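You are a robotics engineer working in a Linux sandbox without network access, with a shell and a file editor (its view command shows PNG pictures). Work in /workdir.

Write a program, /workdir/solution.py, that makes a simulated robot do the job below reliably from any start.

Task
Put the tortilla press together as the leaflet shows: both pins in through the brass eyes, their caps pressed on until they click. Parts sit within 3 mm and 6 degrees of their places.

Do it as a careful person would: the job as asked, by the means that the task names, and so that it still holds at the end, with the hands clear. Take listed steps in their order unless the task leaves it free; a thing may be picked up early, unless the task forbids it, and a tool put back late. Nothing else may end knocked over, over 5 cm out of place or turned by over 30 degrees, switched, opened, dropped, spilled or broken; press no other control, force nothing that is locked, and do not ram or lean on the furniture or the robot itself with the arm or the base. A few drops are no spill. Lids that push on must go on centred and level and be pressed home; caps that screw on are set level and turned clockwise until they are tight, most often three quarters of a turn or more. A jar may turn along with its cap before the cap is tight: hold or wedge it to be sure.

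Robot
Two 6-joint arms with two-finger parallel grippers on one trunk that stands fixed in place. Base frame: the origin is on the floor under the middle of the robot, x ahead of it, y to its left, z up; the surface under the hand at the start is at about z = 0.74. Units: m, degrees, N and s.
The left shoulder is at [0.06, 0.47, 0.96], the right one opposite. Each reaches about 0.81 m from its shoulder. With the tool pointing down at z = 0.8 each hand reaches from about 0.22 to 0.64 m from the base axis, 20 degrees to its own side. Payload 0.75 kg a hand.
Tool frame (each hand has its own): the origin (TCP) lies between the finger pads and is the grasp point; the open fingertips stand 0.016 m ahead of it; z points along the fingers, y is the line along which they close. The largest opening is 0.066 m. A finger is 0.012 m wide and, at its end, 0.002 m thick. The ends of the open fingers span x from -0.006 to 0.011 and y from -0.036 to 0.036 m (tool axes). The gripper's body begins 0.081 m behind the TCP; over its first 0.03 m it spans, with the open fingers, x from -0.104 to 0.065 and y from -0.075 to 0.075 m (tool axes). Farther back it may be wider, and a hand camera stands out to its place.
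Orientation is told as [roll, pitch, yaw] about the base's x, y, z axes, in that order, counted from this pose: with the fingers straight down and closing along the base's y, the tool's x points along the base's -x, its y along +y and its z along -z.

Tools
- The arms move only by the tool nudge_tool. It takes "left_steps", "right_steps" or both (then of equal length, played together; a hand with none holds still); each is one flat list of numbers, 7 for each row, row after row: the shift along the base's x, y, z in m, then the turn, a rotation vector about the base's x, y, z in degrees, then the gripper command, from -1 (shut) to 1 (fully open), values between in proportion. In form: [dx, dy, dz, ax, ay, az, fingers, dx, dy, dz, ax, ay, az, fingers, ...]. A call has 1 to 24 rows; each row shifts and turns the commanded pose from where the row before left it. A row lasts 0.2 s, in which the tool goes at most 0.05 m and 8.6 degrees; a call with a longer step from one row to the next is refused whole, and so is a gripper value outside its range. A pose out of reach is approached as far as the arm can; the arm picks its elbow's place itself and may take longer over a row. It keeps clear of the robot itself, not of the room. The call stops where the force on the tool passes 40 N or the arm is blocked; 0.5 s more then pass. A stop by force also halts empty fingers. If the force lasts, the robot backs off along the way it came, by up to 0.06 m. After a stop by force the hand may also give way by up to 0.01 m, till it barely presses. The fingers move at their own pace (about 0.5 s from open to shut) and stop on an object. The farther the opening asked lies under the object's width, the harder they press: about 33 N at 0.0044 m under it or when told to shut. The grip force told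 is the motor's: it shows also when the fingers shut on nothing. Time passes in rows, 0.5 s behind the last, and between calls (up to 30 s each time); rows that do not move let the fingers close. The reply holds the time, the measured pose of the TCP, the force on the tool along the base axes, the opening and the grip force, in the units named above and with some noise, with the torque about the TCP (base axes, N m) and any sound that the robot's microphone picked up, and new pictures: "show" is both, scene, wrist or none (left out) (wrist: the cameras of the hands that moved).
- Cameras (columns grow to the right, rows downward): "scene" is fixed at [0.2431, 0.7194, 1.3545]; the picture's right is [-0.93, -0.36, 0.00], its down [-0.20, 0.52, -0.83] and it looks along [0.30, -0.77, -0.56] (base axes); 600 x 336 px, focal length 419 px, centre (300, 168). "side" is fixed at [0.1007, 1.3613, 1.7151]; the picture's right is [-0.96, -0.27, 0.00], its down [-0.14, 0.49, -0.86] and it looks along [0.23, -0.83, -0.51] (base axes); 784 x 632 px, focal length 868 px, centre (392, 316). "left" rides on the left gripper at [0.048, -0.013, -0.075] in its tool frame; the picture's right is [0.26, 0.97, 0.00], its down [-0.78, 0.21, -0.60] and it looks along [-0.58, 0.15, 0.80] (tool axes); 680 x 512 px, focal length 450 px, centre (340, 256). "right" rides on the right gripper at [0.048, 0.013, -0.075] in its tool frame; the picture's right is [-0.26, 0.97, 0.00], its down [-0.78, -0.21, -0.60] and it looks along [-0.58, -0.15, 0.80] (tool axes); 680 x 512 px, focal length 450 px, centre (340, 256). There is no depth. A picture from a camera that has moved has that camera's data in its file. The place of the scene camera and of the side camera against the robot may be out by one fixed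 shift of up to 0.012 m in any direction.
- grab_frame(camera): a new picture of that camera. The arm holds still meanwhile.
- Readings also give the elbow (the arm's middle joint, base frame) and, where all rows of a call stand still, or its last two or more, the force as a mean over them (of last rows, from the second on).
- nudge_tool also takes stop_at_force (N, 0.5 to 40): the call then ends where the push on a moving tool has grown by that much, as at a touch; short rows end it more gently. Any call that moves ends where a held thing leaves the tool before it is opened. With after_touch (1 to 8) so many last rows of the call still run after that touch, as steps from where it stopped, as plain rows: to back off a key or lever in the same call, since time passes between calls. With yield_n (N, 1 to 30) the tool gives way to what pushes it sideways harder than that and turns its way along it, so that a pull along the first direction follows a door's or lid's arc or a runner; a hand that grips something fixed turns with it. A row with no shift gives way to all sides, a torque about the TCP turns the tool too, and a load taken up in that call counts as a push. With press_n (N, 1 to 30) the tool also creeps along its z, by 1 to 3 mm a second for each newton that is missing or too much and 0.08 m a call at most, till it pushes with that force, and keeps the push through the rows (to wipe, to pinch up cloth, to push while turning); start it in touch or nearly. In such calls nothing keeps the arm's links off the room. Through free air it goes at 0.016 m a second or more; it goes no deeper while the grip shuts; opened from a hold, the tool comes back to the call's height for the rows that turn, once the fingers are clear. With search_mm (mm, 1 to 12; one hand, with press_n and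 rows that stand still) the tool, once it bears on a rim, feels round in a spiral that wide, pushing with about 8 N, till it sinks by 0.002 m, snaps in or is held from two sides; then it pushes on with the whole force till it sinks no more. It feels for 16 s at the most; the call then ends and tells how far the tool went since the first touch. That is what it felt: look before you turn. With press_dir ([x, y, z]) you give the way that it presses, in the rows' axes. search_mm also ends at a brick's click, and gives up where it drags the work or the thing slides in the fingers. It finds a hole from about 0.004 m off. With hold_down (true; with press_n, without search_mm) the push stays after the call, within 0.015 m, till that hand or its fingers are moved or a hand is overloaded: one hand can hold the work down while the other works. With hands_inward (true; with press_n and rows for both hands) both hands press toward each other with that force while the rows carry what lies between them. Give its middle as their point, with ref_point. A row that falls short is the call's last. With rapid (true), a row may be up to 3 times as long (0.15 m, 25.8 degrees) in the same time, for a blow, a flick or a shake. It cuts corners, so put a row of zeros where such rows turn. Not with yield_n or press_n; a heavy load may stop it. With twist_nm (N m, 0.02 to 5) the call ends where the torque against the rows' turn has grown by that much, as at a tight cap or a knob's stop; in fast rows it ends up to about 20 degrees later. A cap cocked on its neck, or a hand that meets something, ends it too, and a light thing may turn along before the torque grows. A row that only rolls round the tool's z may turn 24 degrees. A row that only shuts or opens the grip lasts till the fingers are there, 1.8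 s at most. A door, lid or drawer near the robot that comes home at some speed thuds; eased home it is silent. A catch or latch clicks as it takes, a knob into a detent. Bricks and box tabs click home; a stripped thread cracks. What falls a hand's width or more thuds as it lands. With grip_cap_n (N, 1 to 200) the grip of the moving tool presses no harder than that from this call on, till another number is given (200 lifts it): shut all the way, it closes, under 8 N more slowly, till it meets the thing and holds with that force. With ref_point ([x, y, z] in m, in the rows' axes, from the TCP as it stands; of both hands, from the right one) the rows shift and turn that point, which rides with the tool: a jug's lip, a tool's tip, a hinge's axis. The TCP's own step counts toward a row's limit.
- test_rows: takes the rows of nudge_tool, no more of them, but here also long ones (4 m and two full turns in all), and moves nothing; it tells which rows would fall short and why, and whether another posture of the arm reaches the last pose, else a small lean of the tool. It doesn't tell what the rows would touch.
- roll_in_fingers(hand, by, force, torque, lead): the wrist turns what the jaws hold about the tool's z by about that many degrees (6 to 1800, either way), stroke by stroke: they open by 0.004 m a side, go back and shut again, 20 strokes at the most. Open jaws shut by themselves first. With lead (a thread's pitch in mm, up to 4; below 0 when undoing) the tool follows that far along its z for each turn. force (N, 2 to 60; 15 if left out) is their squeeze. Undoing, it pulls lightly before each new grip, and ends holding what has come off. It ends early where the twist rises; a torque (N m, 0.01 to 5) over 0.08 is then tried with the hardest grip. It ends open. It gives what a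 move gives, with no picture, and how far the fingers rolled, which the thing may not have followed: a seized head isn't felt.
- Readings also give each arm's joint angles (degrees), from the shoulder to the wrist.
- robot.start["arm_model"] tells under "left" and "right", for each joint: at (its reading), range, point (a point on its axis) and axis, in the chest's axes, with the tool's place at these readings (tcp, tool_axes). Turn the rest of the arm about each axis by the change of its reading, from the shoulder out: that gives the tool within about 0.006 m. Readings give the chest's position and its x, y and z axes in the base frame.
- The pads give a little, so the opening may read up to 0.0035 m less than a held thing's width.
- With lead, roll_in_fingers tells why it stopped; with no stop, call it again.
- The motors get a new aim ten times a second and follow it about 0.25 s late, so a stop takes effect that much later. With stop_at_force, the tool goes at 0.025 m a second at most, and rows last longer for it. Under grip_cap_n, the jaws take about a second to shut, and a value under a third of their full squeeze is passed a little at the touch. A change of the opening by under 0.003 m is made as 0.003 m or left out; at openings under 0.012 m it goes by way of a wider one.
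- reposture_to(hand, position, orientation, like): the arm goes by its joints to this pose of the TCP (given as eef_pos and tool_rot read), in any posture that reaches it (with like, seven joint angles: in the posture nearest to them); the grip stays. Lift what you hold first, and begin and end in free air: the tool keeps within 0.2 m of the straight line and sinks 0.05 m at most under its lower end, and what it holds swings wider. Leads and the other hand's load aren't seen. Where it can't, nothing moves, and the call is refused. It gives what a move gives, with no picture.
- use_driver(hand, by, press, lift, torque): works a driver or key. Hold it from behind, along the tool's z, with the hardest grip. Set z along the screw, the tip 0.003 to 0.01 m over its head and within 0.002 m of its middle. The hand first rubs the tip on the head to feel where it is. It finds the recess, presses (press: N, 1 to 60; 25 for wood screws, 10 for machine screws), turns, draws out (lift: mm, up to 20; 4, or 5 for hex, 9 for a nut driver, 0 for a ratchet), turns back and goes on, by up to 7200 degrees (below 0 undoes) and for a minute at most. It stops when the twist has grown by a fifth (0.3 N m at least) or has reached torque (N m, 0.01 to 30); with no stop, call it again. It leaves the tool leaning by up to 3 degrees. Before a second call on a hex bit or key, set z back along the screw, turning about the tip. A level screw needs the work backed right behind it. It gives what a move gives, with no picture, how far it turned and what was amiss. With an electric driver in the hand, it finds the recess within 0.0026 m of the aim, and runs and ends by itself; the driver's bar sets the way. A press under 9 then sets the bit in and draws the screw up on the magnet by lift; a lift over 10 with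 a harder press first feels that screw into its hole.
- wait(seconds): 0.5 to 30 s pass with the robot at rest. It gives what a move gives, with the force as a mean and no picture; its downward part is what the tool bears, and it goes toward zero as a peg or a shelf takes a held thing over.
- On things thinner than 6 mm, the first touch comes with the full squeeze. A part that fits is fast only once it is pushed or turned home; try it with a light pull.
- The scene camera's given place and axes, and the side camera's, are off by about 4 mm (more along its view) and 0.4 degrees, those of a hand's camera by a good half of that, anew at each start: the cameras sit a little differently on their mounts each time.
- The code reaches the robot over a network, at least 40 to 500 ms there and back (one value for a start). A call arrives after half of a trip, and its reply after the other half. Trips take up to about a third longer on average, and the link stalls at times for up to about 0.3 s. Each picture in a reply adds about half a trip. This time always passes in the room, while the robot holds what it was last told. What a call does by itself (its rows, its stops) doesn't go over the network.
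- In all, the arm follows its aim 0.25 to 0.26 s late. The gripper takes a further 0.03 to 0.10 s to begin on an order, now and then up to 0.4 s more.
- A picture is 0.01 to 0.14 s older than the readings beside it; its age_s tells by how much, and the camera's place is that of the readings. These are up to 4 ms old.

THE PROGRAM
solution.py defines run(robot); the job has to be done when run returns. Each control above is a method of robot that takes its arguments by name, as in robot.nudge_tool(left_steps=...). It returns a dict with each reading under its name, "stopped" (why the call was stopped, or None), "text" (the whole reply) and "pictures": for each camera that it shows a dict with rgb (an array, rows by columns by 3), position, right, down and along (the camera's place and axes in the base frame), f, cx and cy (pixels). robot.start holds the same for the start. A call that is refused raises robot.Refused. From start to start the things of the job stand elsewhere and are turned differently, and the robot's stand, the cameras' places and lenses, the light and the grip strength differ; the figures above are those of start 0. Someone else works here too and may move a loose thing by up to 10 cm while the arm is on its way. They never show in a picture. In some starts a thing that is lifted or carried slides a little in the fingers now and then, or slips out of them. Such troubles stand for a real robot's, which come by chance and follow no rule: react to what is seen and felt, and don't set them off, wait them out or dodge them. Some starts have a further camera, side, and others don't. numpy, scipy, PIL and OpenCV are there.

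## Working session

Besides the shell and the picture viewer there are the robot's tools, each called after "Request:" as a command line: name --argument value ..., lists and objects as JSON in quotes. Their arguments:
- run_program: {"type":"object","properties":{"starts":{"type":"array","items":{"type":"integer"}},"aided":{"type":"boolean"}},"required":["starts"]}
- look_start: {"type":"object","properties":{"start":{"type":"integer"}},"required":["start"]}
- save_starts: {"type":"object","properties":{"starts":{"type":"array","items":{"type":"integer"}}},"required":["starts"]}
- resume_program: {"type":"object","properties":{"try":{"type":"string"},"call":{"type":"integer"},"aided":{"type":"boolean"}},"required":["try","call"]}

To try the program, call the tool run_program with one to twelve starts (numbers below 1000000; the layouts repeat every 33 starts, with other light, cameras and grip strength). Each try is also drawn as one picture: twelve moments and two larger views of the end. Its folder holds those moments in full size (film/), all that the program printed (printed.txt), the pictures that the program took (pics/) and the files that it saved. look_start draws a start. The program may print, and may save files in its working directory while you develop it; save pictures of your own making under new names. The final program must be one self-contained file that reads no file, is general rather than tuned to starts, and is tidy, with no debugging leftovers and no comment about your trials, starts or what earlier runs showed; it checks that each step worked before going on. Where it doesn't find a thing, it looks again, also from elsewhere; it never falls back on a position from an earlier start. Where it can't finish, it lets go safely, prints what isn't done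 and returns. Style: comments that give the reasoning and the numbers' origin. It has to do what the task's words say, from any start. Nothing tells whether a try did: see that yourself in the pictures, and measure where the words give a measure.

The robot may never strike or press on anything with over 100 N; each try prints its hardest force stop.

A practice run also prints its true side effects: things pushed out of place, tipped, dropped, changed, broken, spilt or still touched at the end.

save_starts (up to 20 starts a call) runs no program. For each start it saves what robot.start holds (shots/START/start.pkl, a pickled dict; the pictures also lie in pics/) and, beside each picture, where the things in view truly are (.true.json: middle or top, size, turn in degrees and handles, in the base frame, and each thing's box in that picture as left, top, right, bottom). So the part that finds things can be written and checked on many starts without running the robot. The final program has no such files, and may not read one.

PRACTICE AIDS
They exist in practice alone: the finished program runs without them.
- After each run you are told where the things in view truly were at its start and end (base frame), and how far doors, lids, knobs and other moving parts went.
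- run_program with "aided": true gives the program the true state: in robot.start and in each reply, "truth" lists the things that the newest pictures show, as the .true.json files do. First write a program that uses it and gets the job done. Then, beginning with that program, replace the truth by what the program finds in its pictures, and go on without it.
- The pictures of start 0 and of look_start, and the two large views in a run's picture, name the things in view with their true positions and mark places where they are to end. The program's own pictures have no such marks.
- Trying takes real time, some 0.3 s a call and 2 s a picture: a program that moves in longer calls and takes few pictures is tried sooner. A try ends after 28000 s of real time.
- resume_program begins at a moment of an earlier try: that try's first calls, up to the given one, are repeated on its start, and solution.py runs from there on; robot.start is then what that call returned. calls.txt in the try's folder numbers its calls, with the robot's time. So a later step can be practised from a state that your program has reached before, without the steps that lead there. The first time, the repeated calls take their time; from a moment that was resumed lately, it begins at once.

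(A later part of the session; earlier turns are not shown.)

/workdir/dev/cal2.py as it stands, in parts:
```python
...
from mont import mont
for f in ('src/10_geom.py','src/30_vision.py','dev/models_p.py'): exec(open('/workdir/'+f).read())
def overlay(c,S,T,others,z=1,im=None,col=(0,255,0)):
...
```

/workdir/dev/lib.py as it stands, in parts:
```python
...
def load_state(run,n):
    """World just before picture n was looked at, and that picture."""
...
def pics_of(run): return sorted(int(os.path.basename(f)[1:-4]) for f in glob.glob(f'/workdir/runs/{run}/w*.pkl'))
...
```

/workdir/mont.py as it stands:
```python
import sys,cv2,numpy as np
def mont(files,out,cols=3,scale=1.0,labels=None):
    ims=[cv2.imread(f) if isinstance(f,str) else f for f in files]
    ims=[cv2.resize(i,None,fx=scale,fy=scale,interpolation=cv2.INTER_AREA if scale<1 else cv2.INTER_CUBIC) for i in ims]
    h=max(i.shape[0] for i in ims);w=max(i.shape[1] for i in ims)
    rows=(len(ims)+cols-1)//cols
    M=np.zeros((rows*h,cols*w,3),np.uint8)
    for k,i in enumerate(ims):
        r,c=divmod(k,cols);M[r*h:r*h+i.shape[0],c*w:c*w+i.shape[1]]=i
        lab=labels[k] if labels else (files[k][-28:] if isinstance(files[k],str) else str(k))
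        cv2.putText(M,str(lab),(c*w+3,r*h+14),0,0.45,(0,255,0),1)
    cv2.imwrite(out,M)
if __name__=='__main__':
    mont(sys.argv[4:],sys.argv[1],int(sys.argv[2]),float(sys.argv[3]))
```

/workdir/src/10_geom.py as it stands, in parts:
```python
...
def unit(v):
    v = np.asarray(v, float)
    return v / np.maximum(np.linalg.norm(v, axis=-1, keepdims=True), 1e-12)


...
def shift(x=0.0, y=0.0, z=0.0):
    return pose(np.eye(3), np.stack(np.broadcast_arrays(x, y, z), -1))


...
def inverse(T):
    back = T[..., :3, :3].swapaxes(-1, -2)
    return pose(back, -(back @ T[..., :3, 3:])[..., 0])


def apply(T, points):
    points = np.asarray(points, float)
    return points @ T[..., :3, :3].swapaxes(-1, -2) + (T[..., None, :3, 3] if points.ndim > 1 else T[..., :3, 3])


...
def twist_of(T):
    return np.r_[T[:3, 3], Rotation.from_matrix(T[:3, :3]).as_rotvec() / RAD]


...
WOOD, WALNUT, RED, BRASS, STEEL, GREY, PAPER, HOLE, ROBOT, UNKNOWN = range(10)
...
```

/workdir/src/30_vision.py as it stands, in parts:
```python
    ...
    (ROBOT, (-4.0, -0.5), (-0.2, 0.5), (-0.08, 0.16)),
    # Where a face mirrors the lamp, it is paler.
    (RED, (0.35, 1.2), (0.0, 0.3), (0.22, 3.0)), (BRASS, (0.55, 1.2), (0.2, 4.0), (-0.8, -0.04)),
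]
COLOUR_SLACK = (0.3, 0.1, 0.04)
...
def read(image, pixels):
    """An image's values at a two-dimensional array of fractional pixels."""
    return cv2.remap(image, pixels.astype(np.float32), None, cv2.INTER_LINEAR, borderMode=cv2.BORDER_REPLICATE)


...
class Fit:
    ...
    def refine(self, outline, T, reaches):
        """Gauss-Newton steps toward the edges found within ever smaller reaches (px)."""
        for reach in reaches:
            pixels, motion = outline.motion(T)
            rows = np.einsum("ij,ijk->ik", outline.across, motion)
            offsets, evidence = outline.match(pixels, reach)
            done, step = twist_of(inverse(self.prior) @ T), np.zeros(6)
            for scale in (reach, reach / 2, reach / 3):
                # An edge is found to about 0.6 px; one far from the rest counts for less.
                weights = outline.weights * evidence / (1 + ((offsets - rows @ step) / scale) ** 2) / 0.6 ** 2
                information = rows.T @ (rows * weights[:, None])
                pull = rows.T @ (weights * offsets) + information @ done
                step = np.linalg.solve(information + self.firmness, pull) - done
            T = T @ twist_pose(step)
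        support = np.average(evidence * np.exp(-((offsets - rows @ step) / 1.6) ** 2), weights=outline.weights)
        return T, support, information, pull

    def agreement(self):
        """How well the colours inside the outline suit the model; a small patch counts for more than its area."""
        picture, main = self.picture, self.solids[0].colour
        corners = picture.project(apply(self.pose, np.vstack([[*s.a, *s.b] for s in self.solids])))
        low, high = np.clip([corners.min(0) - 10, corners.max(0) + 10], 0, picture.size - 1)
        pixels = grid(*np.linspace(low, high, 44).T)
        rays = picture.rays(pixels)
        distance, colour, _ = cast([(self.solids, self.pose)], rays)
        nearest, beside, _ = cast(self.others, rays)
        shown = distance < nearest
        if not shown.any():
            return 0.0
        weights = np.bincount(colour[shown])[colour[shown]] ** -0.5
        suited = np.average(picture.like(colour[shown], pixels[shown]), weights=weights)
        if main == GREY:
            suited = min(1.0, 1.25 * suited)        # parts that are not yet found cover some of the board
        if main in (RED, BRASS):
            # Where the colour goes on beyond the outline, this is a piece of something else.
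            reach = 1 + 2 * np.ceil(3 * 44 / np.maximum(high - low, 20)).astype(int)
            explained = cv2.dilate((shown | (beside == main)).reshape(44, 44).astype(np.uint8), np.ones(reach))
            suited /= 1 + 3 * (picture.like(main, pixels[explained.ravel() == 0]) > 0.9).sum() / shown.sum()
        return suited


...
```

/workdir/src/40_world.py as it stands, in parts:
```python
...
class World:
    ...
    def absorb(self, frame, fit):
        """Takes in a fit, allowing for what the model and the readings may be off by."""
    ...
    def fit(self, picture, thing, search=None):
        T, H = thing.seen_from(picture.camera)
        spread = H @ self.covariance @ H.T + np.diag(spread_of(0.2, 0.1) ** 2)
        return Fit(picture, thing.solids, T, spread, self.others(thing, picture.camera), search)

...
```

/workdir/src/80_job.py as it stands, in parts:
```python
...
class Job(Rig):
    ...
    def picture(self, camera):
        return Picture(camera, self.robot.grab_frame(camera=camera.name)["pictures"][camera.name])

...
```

View /workdir/tmp/m1.png

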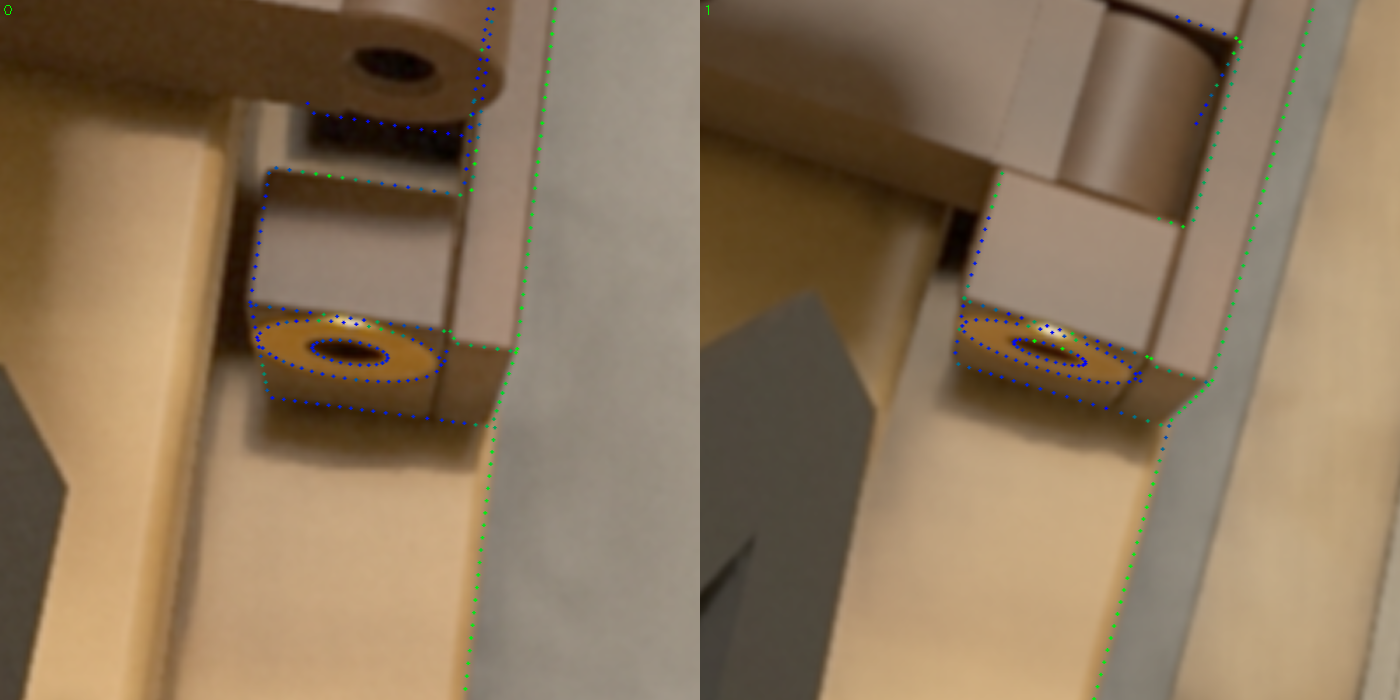

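```bash
cd /workdir && W=140 dev/tr 012_start4 94 191 all | awk 'NR<42 || NR>50' | sed 's/err //' | head -120
```

```text
 94 seen [93, 94] bas:l73/21,r48/205 pla:l52/256,r46/182 | top plate [-0 -1.6 28.3] 0.4 slip [1.3 -0.1 -1.5 0.6 -0.5 -0.1]
 95 l [422.7 1.7 838.7] [-0.3 -0.6 0.7 0 -0.1 -0.1] F [2.4 -4.4 -4.2] w23.7 
 96 l [422.7 3 836.5] [-0.2 0.6 -1.5 -0.1 -0.1 -0.] F [2.9 -4.8 -4.5] w23.7 
 97 l [423.4 2.7 838.2] [0.5 0.4 0.2 -0.1 -0.1 0.1] F [-3 4.1 -3.6] w23.7 
 98 l [424.1 2 838.8] [1.2 -0.3 0.8 -0.2 -0.2 0.] F [-2.1 3 -3.3] w23.7 
 99 l [421.9 4.2 836.1] [-1 1.9 -1.9 0.4 0.4 0.1] F [-0.8 1.7 -3.] w23.7 
 100 l [422.8 2.3 837.5] [-0.1 0 -0.5 0 0.1 -0.] F [-2 3.3 -3.3] w23.7 
 100 creep left [423 2 838.] 10.0 4.0
 101 l [423.2 2 835.8] [0.3 -0.4 0.8 -0.1 0 -0.] F [-0.3 0.8 -2.9] w23.7 push 0.0
 102 l [423.3 1.6 834.3] [0.4 -0.7 1 -0.2 -0.1 0.1] F [0.1 0.2 -2.7] w23.7 push 0.4
 103 l [422.8 1.7 832.1] [-0.1 -0.6 0.3 -0.2 -0.1 0.1] F [0.9 -0.7 -2.7] w23.7 push 0.6
 104 l [423.6 1.6 830.6] [0.7 -0.7 1 -0.3 -0.2 0.] F [0.2 -0.5 -2.4] w23.7 push 0.6
 105 l [422.8 3.3 827.1] [-0.2 1 -1 0.2 0.1 -0.1] F [-0.3 0.1 -2.7] w23.7 push 0.9
 107 seen [106, 107] bas:l68/25,r49/200 pla:l51/242,r48/154 | top plate [-0.6 -1.3 16.5] 0.3 slip [1.3 -0.1 -1.5 0.6 -0.6 -0.1]
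 107 creep left [423 3 828.] 30.0 6.0
 108 l [422.8 3 827.2] [-0.1 -0.1 2.1 0 -0 0.] F [-0.2 -0.1 -3.] w23.7 push 0.0
 109 l [423.5 2.2 825.4] [0.6 -0.9 0.7 -0.1 -0.1 -0.2] F [-0.2 -0.4 -2.7] w23.7 push 0.0
 110 l [423.3 2.4 823.1] [0.4 -0.7 0.2 -0.1 -0 -0.1] F [0.5 -1.2 -2.9] w23.7 push 0.0
 111 l [423.4 2.5 821.7] [0.5 -0.5 1.1 -0.2 -0 -0.1] F [0.4 -1.4 -3.2] w23.7 push 0.0
 112 l [422.8 2.6 820.2] [-0.1 -0.4 1 -0.2 0.2 -0.] F [-0.2 0.6 -2.8] w23.7 push 0.0
 113 l [422.5 2.7 818.5] [-0.4 -0.3 0.8 -0.1 0.3 -0.1] F [-0.3 0.7 -3.] w23.7 push 0.0
 114 l [422.7 2 817.3] [-0.2 -1 1.3 -0.2 0.2 -0.1] F [-0.1 0.2 -3.] w23.7 push 0.0
 115 l [422.2 2.7 815.5] [-0.7 -0.4 0.7 -0 0.3 -0.1] F [-0.9 1.7 -3.1] w23.7 push 0.0
 116 l [423.1 1.6 814.7] [0.2 -1.5 1.7 -0.3 -0 -0.] F [0.1 -0.1 -2.9] w23.7 push 0.0
 117 l [423.1 1.6 814.4] [0.2 -1.5 2.2 -0.3 -0.1 0.1] F [0.1 0.4 -1.] w23.7 push 0.0
 118 l [423.2 1.6 813.] [0.3 -1.4 1.1 -0.4 -0.1 -0.] F [-1 0.4 0.7] w23.7 push 1.7
 119 l [423.2 1.6 812.9] [0.3 -1.4 2.4 -0.4 -0.2 -0.] F [-0.9 -0.4 5.2] w23.7 push 3.5
 121 seen [120, 121] bas:l63/60,r52/202 pla:l60/188,r50/133 | top plate [0.7 -0.8 0.7] 0.8 slip [1.3 -0 -1.5 0.8 0.3 -0.3]
 121 creep left [423 2 813.] 5.0 5.0
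 122 l [423.5 1.5 813.4] [-2.4 -0.2 0.4 -0 0.2 -0.] F [-5.2 5.2 -2.5] w23.7 push 0.0
 123 l [423.9 1.1 813.6] [-2.1 -0.6 0.6 -0 0.3 0.2] F [-8.5 4.5 -2.4] w23.7 push 4.2
 125 seen [124, 125] bas:l58/67,r53/201 pla:l59/184,r48/134 | top plate [0.9 -0.6 1.] 1.0 slip [1.4 -0 -1.4 0.9 0.2 -0.3]
 125 let_go left base
 127 width 47.6 F [0.2 0.1 -1.1] grip 0.1
 128 l [420.3 -0.1 881.4] [3 -0.7 7.3 -0.6 -0.6 -0.1] F [-0 -0.1 -1.4] w47.6 
 129 seen [129] bas:r50/203 pla:r57/166 | top plate [0.8 0.5 0.5] 2.1
 129 fit_pin hinge pin pin
 129 fetch pin hinge pin
 129 inspect pin
 129 watch pin
 131 seen [131] bas:r67/28 pla:r52/11 boa:r69/109 | top plate [0.9 0.6 0.8] 2.1
 139 r [405.7 -260 772.1] [-0.8 0.1 -0.7 -0.1 0.1 -0.2] F [-1.3 -0.4 0.9] w43.9 
 140 width 19.2 F [-1 -0.5 0.5] grip 29.7
 141 r [406 -259.7 816.5] [-0.1 -0.3 -0.9 -0.2 0 0.3] F [0.2 0 -1.6] w19.2 
 142 seen [142] bas:r53/6 pla:r84/60 pin:r68/153 | top plate [0.2 0.2 -0.1] 1.0 slip [0.1 0.2 -1.1 -0.1 -0.1 0.7]
 142 present right hinge pin
 143 enter right hinge pin [41 104 52.] 2.0
 144 seen [144] bas:r65/166 pin:r55/153 | hinge pin [95.2 -1.1 -3.5] 0.8 slip [0.1 0.2 -1.1 -0.1 -0.1 0.7]
 145 r [521.3 -113.6 816.2] [0.3 1.2 0.9 0.5 0.3 -0.5] F [-1.8 -0.8 0.2] w19.2 
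 146 r [521.1 -114.6 815.9] [0.1 0.2 0.5 0.1 -0.3 0.4] F [0.9 0.1 -1.1] w19.2 
 147 r [519.9 -115.4 814.9] [-1.1 -0.6 -0.5 -0.4 -0.1 0.5] F [1.1 0.5 -1.1] w19.2 
 148 r [521 -114.6 815.9] [0 0.2 0.5 0 0 -0.1] F [0.1 -0.3 0.4] w19.2 
 149 r [520.8 -114.7 815.6] [-0.2 0.1 0.2 0 0.1 -0.1] F [-0.1 0.1 0.1] w19.2 
 150 seen [150] bas:r63/176 pla:r67/7 pin:r56/151 | top plate [0.3 0.3 -0.6] 1.1 | hinge pin [76.4 -0.4 0.1] 0.2 slip [0.1 0.2 -1.1 -0.2 -0.
 151 r [520.6 -114.4 815.2] [-0.5 0.5 -0.3 0.1 0.1 0.] F [-2.4 -1 -0.1] w19.2 
 152 r [521.3 -115.6 815.1] [0.2 -0.8 -0.4 0 0 0.1] F [-0.4 -0 -1.1] w19.2 
 153 r [522.2 -115.1 815.4] [1.1 -0.3 -0.1 0.1 -0.2 -0.1] F [-0.2 -0.3 -1.2] w19.2 
 154 r [521.9 -113.8 815.8] [0.8 1.1 0.3 0.1 -0.3 0.] F [1.1 0.3 -1.4] w19.2 
 155 r [520.5 -115.2 815.] [-0.6 -0.4 -0.5 0.2 0.3 -0.2] F [1.9 0.9 -1.6] w19.2 
 155 creep right [521 -115 816.] 10.0 4.0
 156 r [520.1 -113.4 814.7] [-1 -0.7 -0.8 0.1 0.1 0.] F [-2.7 -1.3 0.7] w19.2 push 0.0
 157 r [520.3 -110.1 815.8] [-0.7 0.8 0.3 0 0 0.3] F [-2.2 -2.8 -0.1] w19.2 push 2.0
 158 r [520.1 -104.7 816.5] [-0.9 3 1 -0.1 0.1 -0.] F [-1.2 -2.5 -1.2] w19.2 push 3.6
 159 seen [159] bas:r64/178 pla:r57/10 pin:r57/138 | top plate [0.3 0.4 -0.6] 1.2 | hinge pin [66.7 -1 1.1] 0.1 slip [0.1 0.2 -1.2 -0.2 -0.2
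 159 creep right [520 -104 817.] 75.0 8.0 4.0
 160 r [520.1 -100.1 816.4] [0.2 0.4 -0.1 -0 -0 0.1] F [-1.8 -1 0.] w19.2 push 0.0
 161 r [520.1 -97.5 816.7] [0.4 -1.4 0.2 -0.1 -0.2 -0.] F [-1.8 -1.5 -0.1] w19.2 push 0.0
 162 r [520 -94.7 816.6] [0.4 -1.1 0.2 -0.2 -0.2 -0.] F [-2.4 -1.5 0.2] w19.2 push 0.0
 163 r [519.9 -91.5 816.3] [0.3 -0.8 -0.2 -0 0 -0.2] F [-2.2 -1.4 0.2] w19.2 push 0.0
 164 r [519.7 -87.9 816.1] [0.2 -0.3 -0.4 0.1 0.1 -0.1] F [-2.5 -1.9 0.2] w19.2 push 0.0
 165 r [519.6 -85.5 816.5] [0.2 -1.6 0.1 -0.1 -0.1 -0.1] F [-2.3 -1.7 0.1] w19.2 push 0.0
 166 r [519.7 -83.5 816.2] [0.3 -2 -0.2 -0.1 -0 0.1] F [-2.6 -1.9 -0.2] w19.2 push 0.0
 167 r [519.9 -82.2 816.5] [0.6 -2.6 0.1 -0.1 -0 0.1] F [-2.2 -1.9 -0.] w19.2 push 0.0
 168 r [519.7 -80.7 816.6] [0.4 -2.5 0.2 -0.1 -0 -0.] F [-2.6 -1.5 0.2] w19.2 push 0.0
 169 r [519.6 -79.2 816.6] [0.4 -2.5 0.2 -0.1 -0 -0.] F [-2.2 -1.6 0.] w19.2 push 0.0
 170 r [519.7 -76.6 816.3] [0.5 -1.4 -0 -0.1 -0.1 0.] F [-2.9 -1.8 0.2] w19.2 push 0.0
 171 r [519.5 -74.3 816.1] [0.4 -1.7 -0.2 -0.1 -0 -0.] F [-2.1 -2.3 0.5] w19.2 push 0.0
 172 r [519.4 -72.8 816.3] [0.4 -2.5 -0 -0.1 -0.1 -0.] F [-2.3 -1.9 0.3] w19.2 push 0.0
 173 r [519.1 -71.4 816.3] [0.1 -2.5 -0 -0.1 -0.1 -0.] F [-2.2 -2 0.1] w19.2 push 0.0
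 174 r [519.1 -70.9 816.3] [0.2 -3.5 0 -0.1 -0.1 0.] F [-2.3 -2 0.4] w19.2 push 0.0
 175 r [519.2 -69.3 816.2] [0.3 -2.4 -0.1 -0.1 -0.1 -0.] F [-2.3 -2.2 0.1] w19.2 push 0.0
 176 r [519.1 -68.9 816.1] [0.2 -3.6 -0.2 -0.1 -0.1 -0.1] F [-1.9 -2.1 -0.1] w19.2 push 0.0
 177 r [519.1 -68.1 816.3] [0.3 -3.2 0 -0.1 -0.2 -0.1] F [-2.4 -2 0.8] w19.2 push 0.0
 178 r [519 -67.6 816.2] [0.2 -3.5 -0.1 -0.1 -0.2 -0.1] F [-1.4 -1.1 0.6] w19.2 push 0.0
 179 r [518.9 -66.8 816.] [0.1 -3.2 -0.3 -0.1 -0.2 -0.1] F [-2.2 -2.2 0.1] w19.2 push 0.0
 180 r [518.9 -64.6 816.2] [0.1 -1.8 -0.1 -0.1 -0.2 -0.1] F [-2.8 -2.2 0.3] w19.2 push 0.0
 181 r [519.1 -62.6 816.1] [0.4 -2 -0.2 -0.1 -0.2 -0.] F [-2.2 -2.1 0.5] w19.2 push 0.0
 182 r [518.9 -62 816.1] [0.3 -3.4 -0.2 -0.1 -0.2 -0.1] F [-1.9 -2.1 0.2] w19.2 push 0.0
 183 r [518.9 -61.8 816.] [0.2 -3.7 -0.3 -0.2 -0.1 -0.2] F [-2.1 -2.2 0.1] w19.2 push 0.0
 184 r [518.9 -61.3 816.1] [0.2 -3.5 -0.2 -0.2 -0.1 -0.2] F [-2 -1.9 -0.1] w19.2 push 0.0
 185 r [519 -60.2 816.1] [0.3 -2.9 -0.2 -0.1 -0.2 -0.1] F [-2.6 -2 0.1] w19.2 push 0.0
 186 r [518.8 -59.2 816.] [0.1 -3 -0.3 -0.1 -0.2 -0.1] F [-2.3 -2.1 0.5] w19.2 push 0.0
 187 r [518.7 -58.7 816.] [0.1 -3.5 -0.3 -0.1 -0.1 -0.1] F [-2.1 -2.1 0.3] w19.2 push 0.0
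 188 r [519 -56.2 816.2] [0.4 -1.5 -0.1 -0.1 -0.2 0.1] F [-2.9 -2.1 0.3] w19.2 push 0.0
 189 r [519 -55.1 815.7] [0.5 -2.9 -0.6 -0.1 -0.2 -0.] F [-2.6 -2.2 1.] w19.2 push 0.0
 190 seen [190] bas:r49/106 pla:r76/32 pin:r37/127 | top plate [0.4 0.4 -0.6] 1.1 | hinge pin [16.9 -0.4 0.5] 0.2 slip [0.1 0.2 -1.2 -0.2 -0
 190 TROUBLE the pin has slipped
 190 Traceback (most recent call last):
```

```bash
cd /workdir && cat > dev/ed.py <<'E'
def sub(path,*pairs):
    path='/workdir/'+path;s=open(path).read()
    for a,b in zip(pairs[::2],pairs[1::2]):
        assert s.count(a)==1,(path,s.count(a),a[:80])
        s=s.replace(a,b)
    open(path,'w').write(s)
def swap(path,name,text):
    """Replaces the function or method of that name."""
    import re
    path='/workdir/'+path;s=open(path).read()
    ms=list(re.finditer(r'^( *)def '+name+r'\(.*\n(?:\1 .*\n|\n(?=\1 ))*',s,re.M));assert len(ms)==1,(name,len(ms))
    m=ms[0];text=text.strip('\n')
    open(path,'w').write(s[:m.start()]+(text+'\n' if text else '')+(s[m.end():] if text else s[m.end():].lstrip('\n')))
E
python3 - <<'E'
import sys;sys.path.insert(0,'dev')
from ed import *
sub('src/30_vision.py',
"""    # Where a face mirrors the lamp, it is paler.
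    (RED, (0.35, 1.2), (0.0, 0.3), (0.22, 3.0)), (BRASS, (0.55, 1.2), (0.2, 4.0), (-0.8, -0.04)),
""","""    # Where a face mirrors the lamp it is paler, and in deep shade it is darker still.
    (RED, (0.35, 1.2), (0.0, 0.3), (0.22, 3.0)), (BRASS, (0.55, 1.2), (0.2, 4.0), (-0.8, -0.04)),
    (WALNUT, (-0.4, 0.15), (0.02, 0.15), (0.08, 0.2)), (WOOD, (-1.3, -0.7), (0.6, 1.0), (0.08, 0.18)),
""",
"""            done, step = twist_of(inverse(self.prior) @ T), np.zeros(6)
            for scale in (reach, reach / 2, reach / 3):
                # An edge is found to about 0.6 px; one far from the rest counts for less.
""","""            # From close by, what the model is off by outweighs the picture's own error.
            coarse = np.hypot(1, 0.25 * self.picture.f / apply(T, outline.points)[:, 2])
            rows, offsets = rows / coarse[:, None], offsets / coarse
            done, step = twist_of(inverse(self.prior) @ T), np.zeros(6)
            for scale in (reach, reach / 2, reach / 3):
                # An edge is found to about 0.6 px; one far from the rest counts for less.
""",
"""        weights = np.bincount(colour[shown])[colour[shown]] ** -0.5
""","""        weights = (np.bincount(colour[shown])[colour[shown]] + 10) ** -0.5
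""",
"""            explained = cv2.dilate((shown | (beside == main)).reshape(44, 44).astype(np.uint8), np.ones(reach))
""","""            explained = shown | (beside == main) | (beside == ROBOT)
            explained = cv2.dilate(explained.reshape(44, 44).astype(np.uint8), np.ones(reach))
""")
E
cat > dev/qstat.py <<'E'
exec(open('/workdir/dev/lib.py').read())
R={};W={};rng=np.random.default_rng(0)
for run in sys.argv[1:]:
  for n in pics_of(run)[2:]:
    w,p=load_state(run,n)
    for th in w.things:
        if th.known and th.kind not in('leaflet','board'):
            f=w.fit(p,th)
            if f.size>30:
                R.setdefault(th.kind,[]).append(f.quality)
                old=th.local;d=rng.normal(size=3)*(1,1,0);th.local=th.local@shift(*inverse(th.pose)[:3,:3]@(unit(d)*rng.uniform(8,30)))
                g=w.fit(p,th);th.local=old
                if g.size>30: W.setdefault(th.kind,[]).append(g.quality)
                if f.quality>.33: w.absorb(th,f)
for k in R: print(k,'right',np.percentile(R[k],[0,5,15,50,90]),'wrong',np.percentile(W.get(k,[0]),[50,85,95,100]))
E
export OMP_NUM_THREADS=1; python3 dev/qstat.py 012_start4 012_start28
```

```text
base right [0.44 0.53 0.58 0.64 0.83] wrong [0.17 0.69 0.82 0.92]
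plate right [0.55 0.56 0.58 0.73 0.86] wrong [0.17 0.55 0.77 0.83]
lever right [0.53 0.65 0.76 0.81 0.87] wrong [0.34 0.76 0.8  0.88]
block right [0.41 0.41 0.42 0.53 0.63] wrong [0.02 0.25 0.26 0.26]
pin right [0.37 0.46 0.53 0.68 0.85] wrong [0.05 0.13 0.2  0.25]
cap right [0.74 0.74 0.76 0.8  0.82] wrong [0.02 0.05 0.05 0.06]
```

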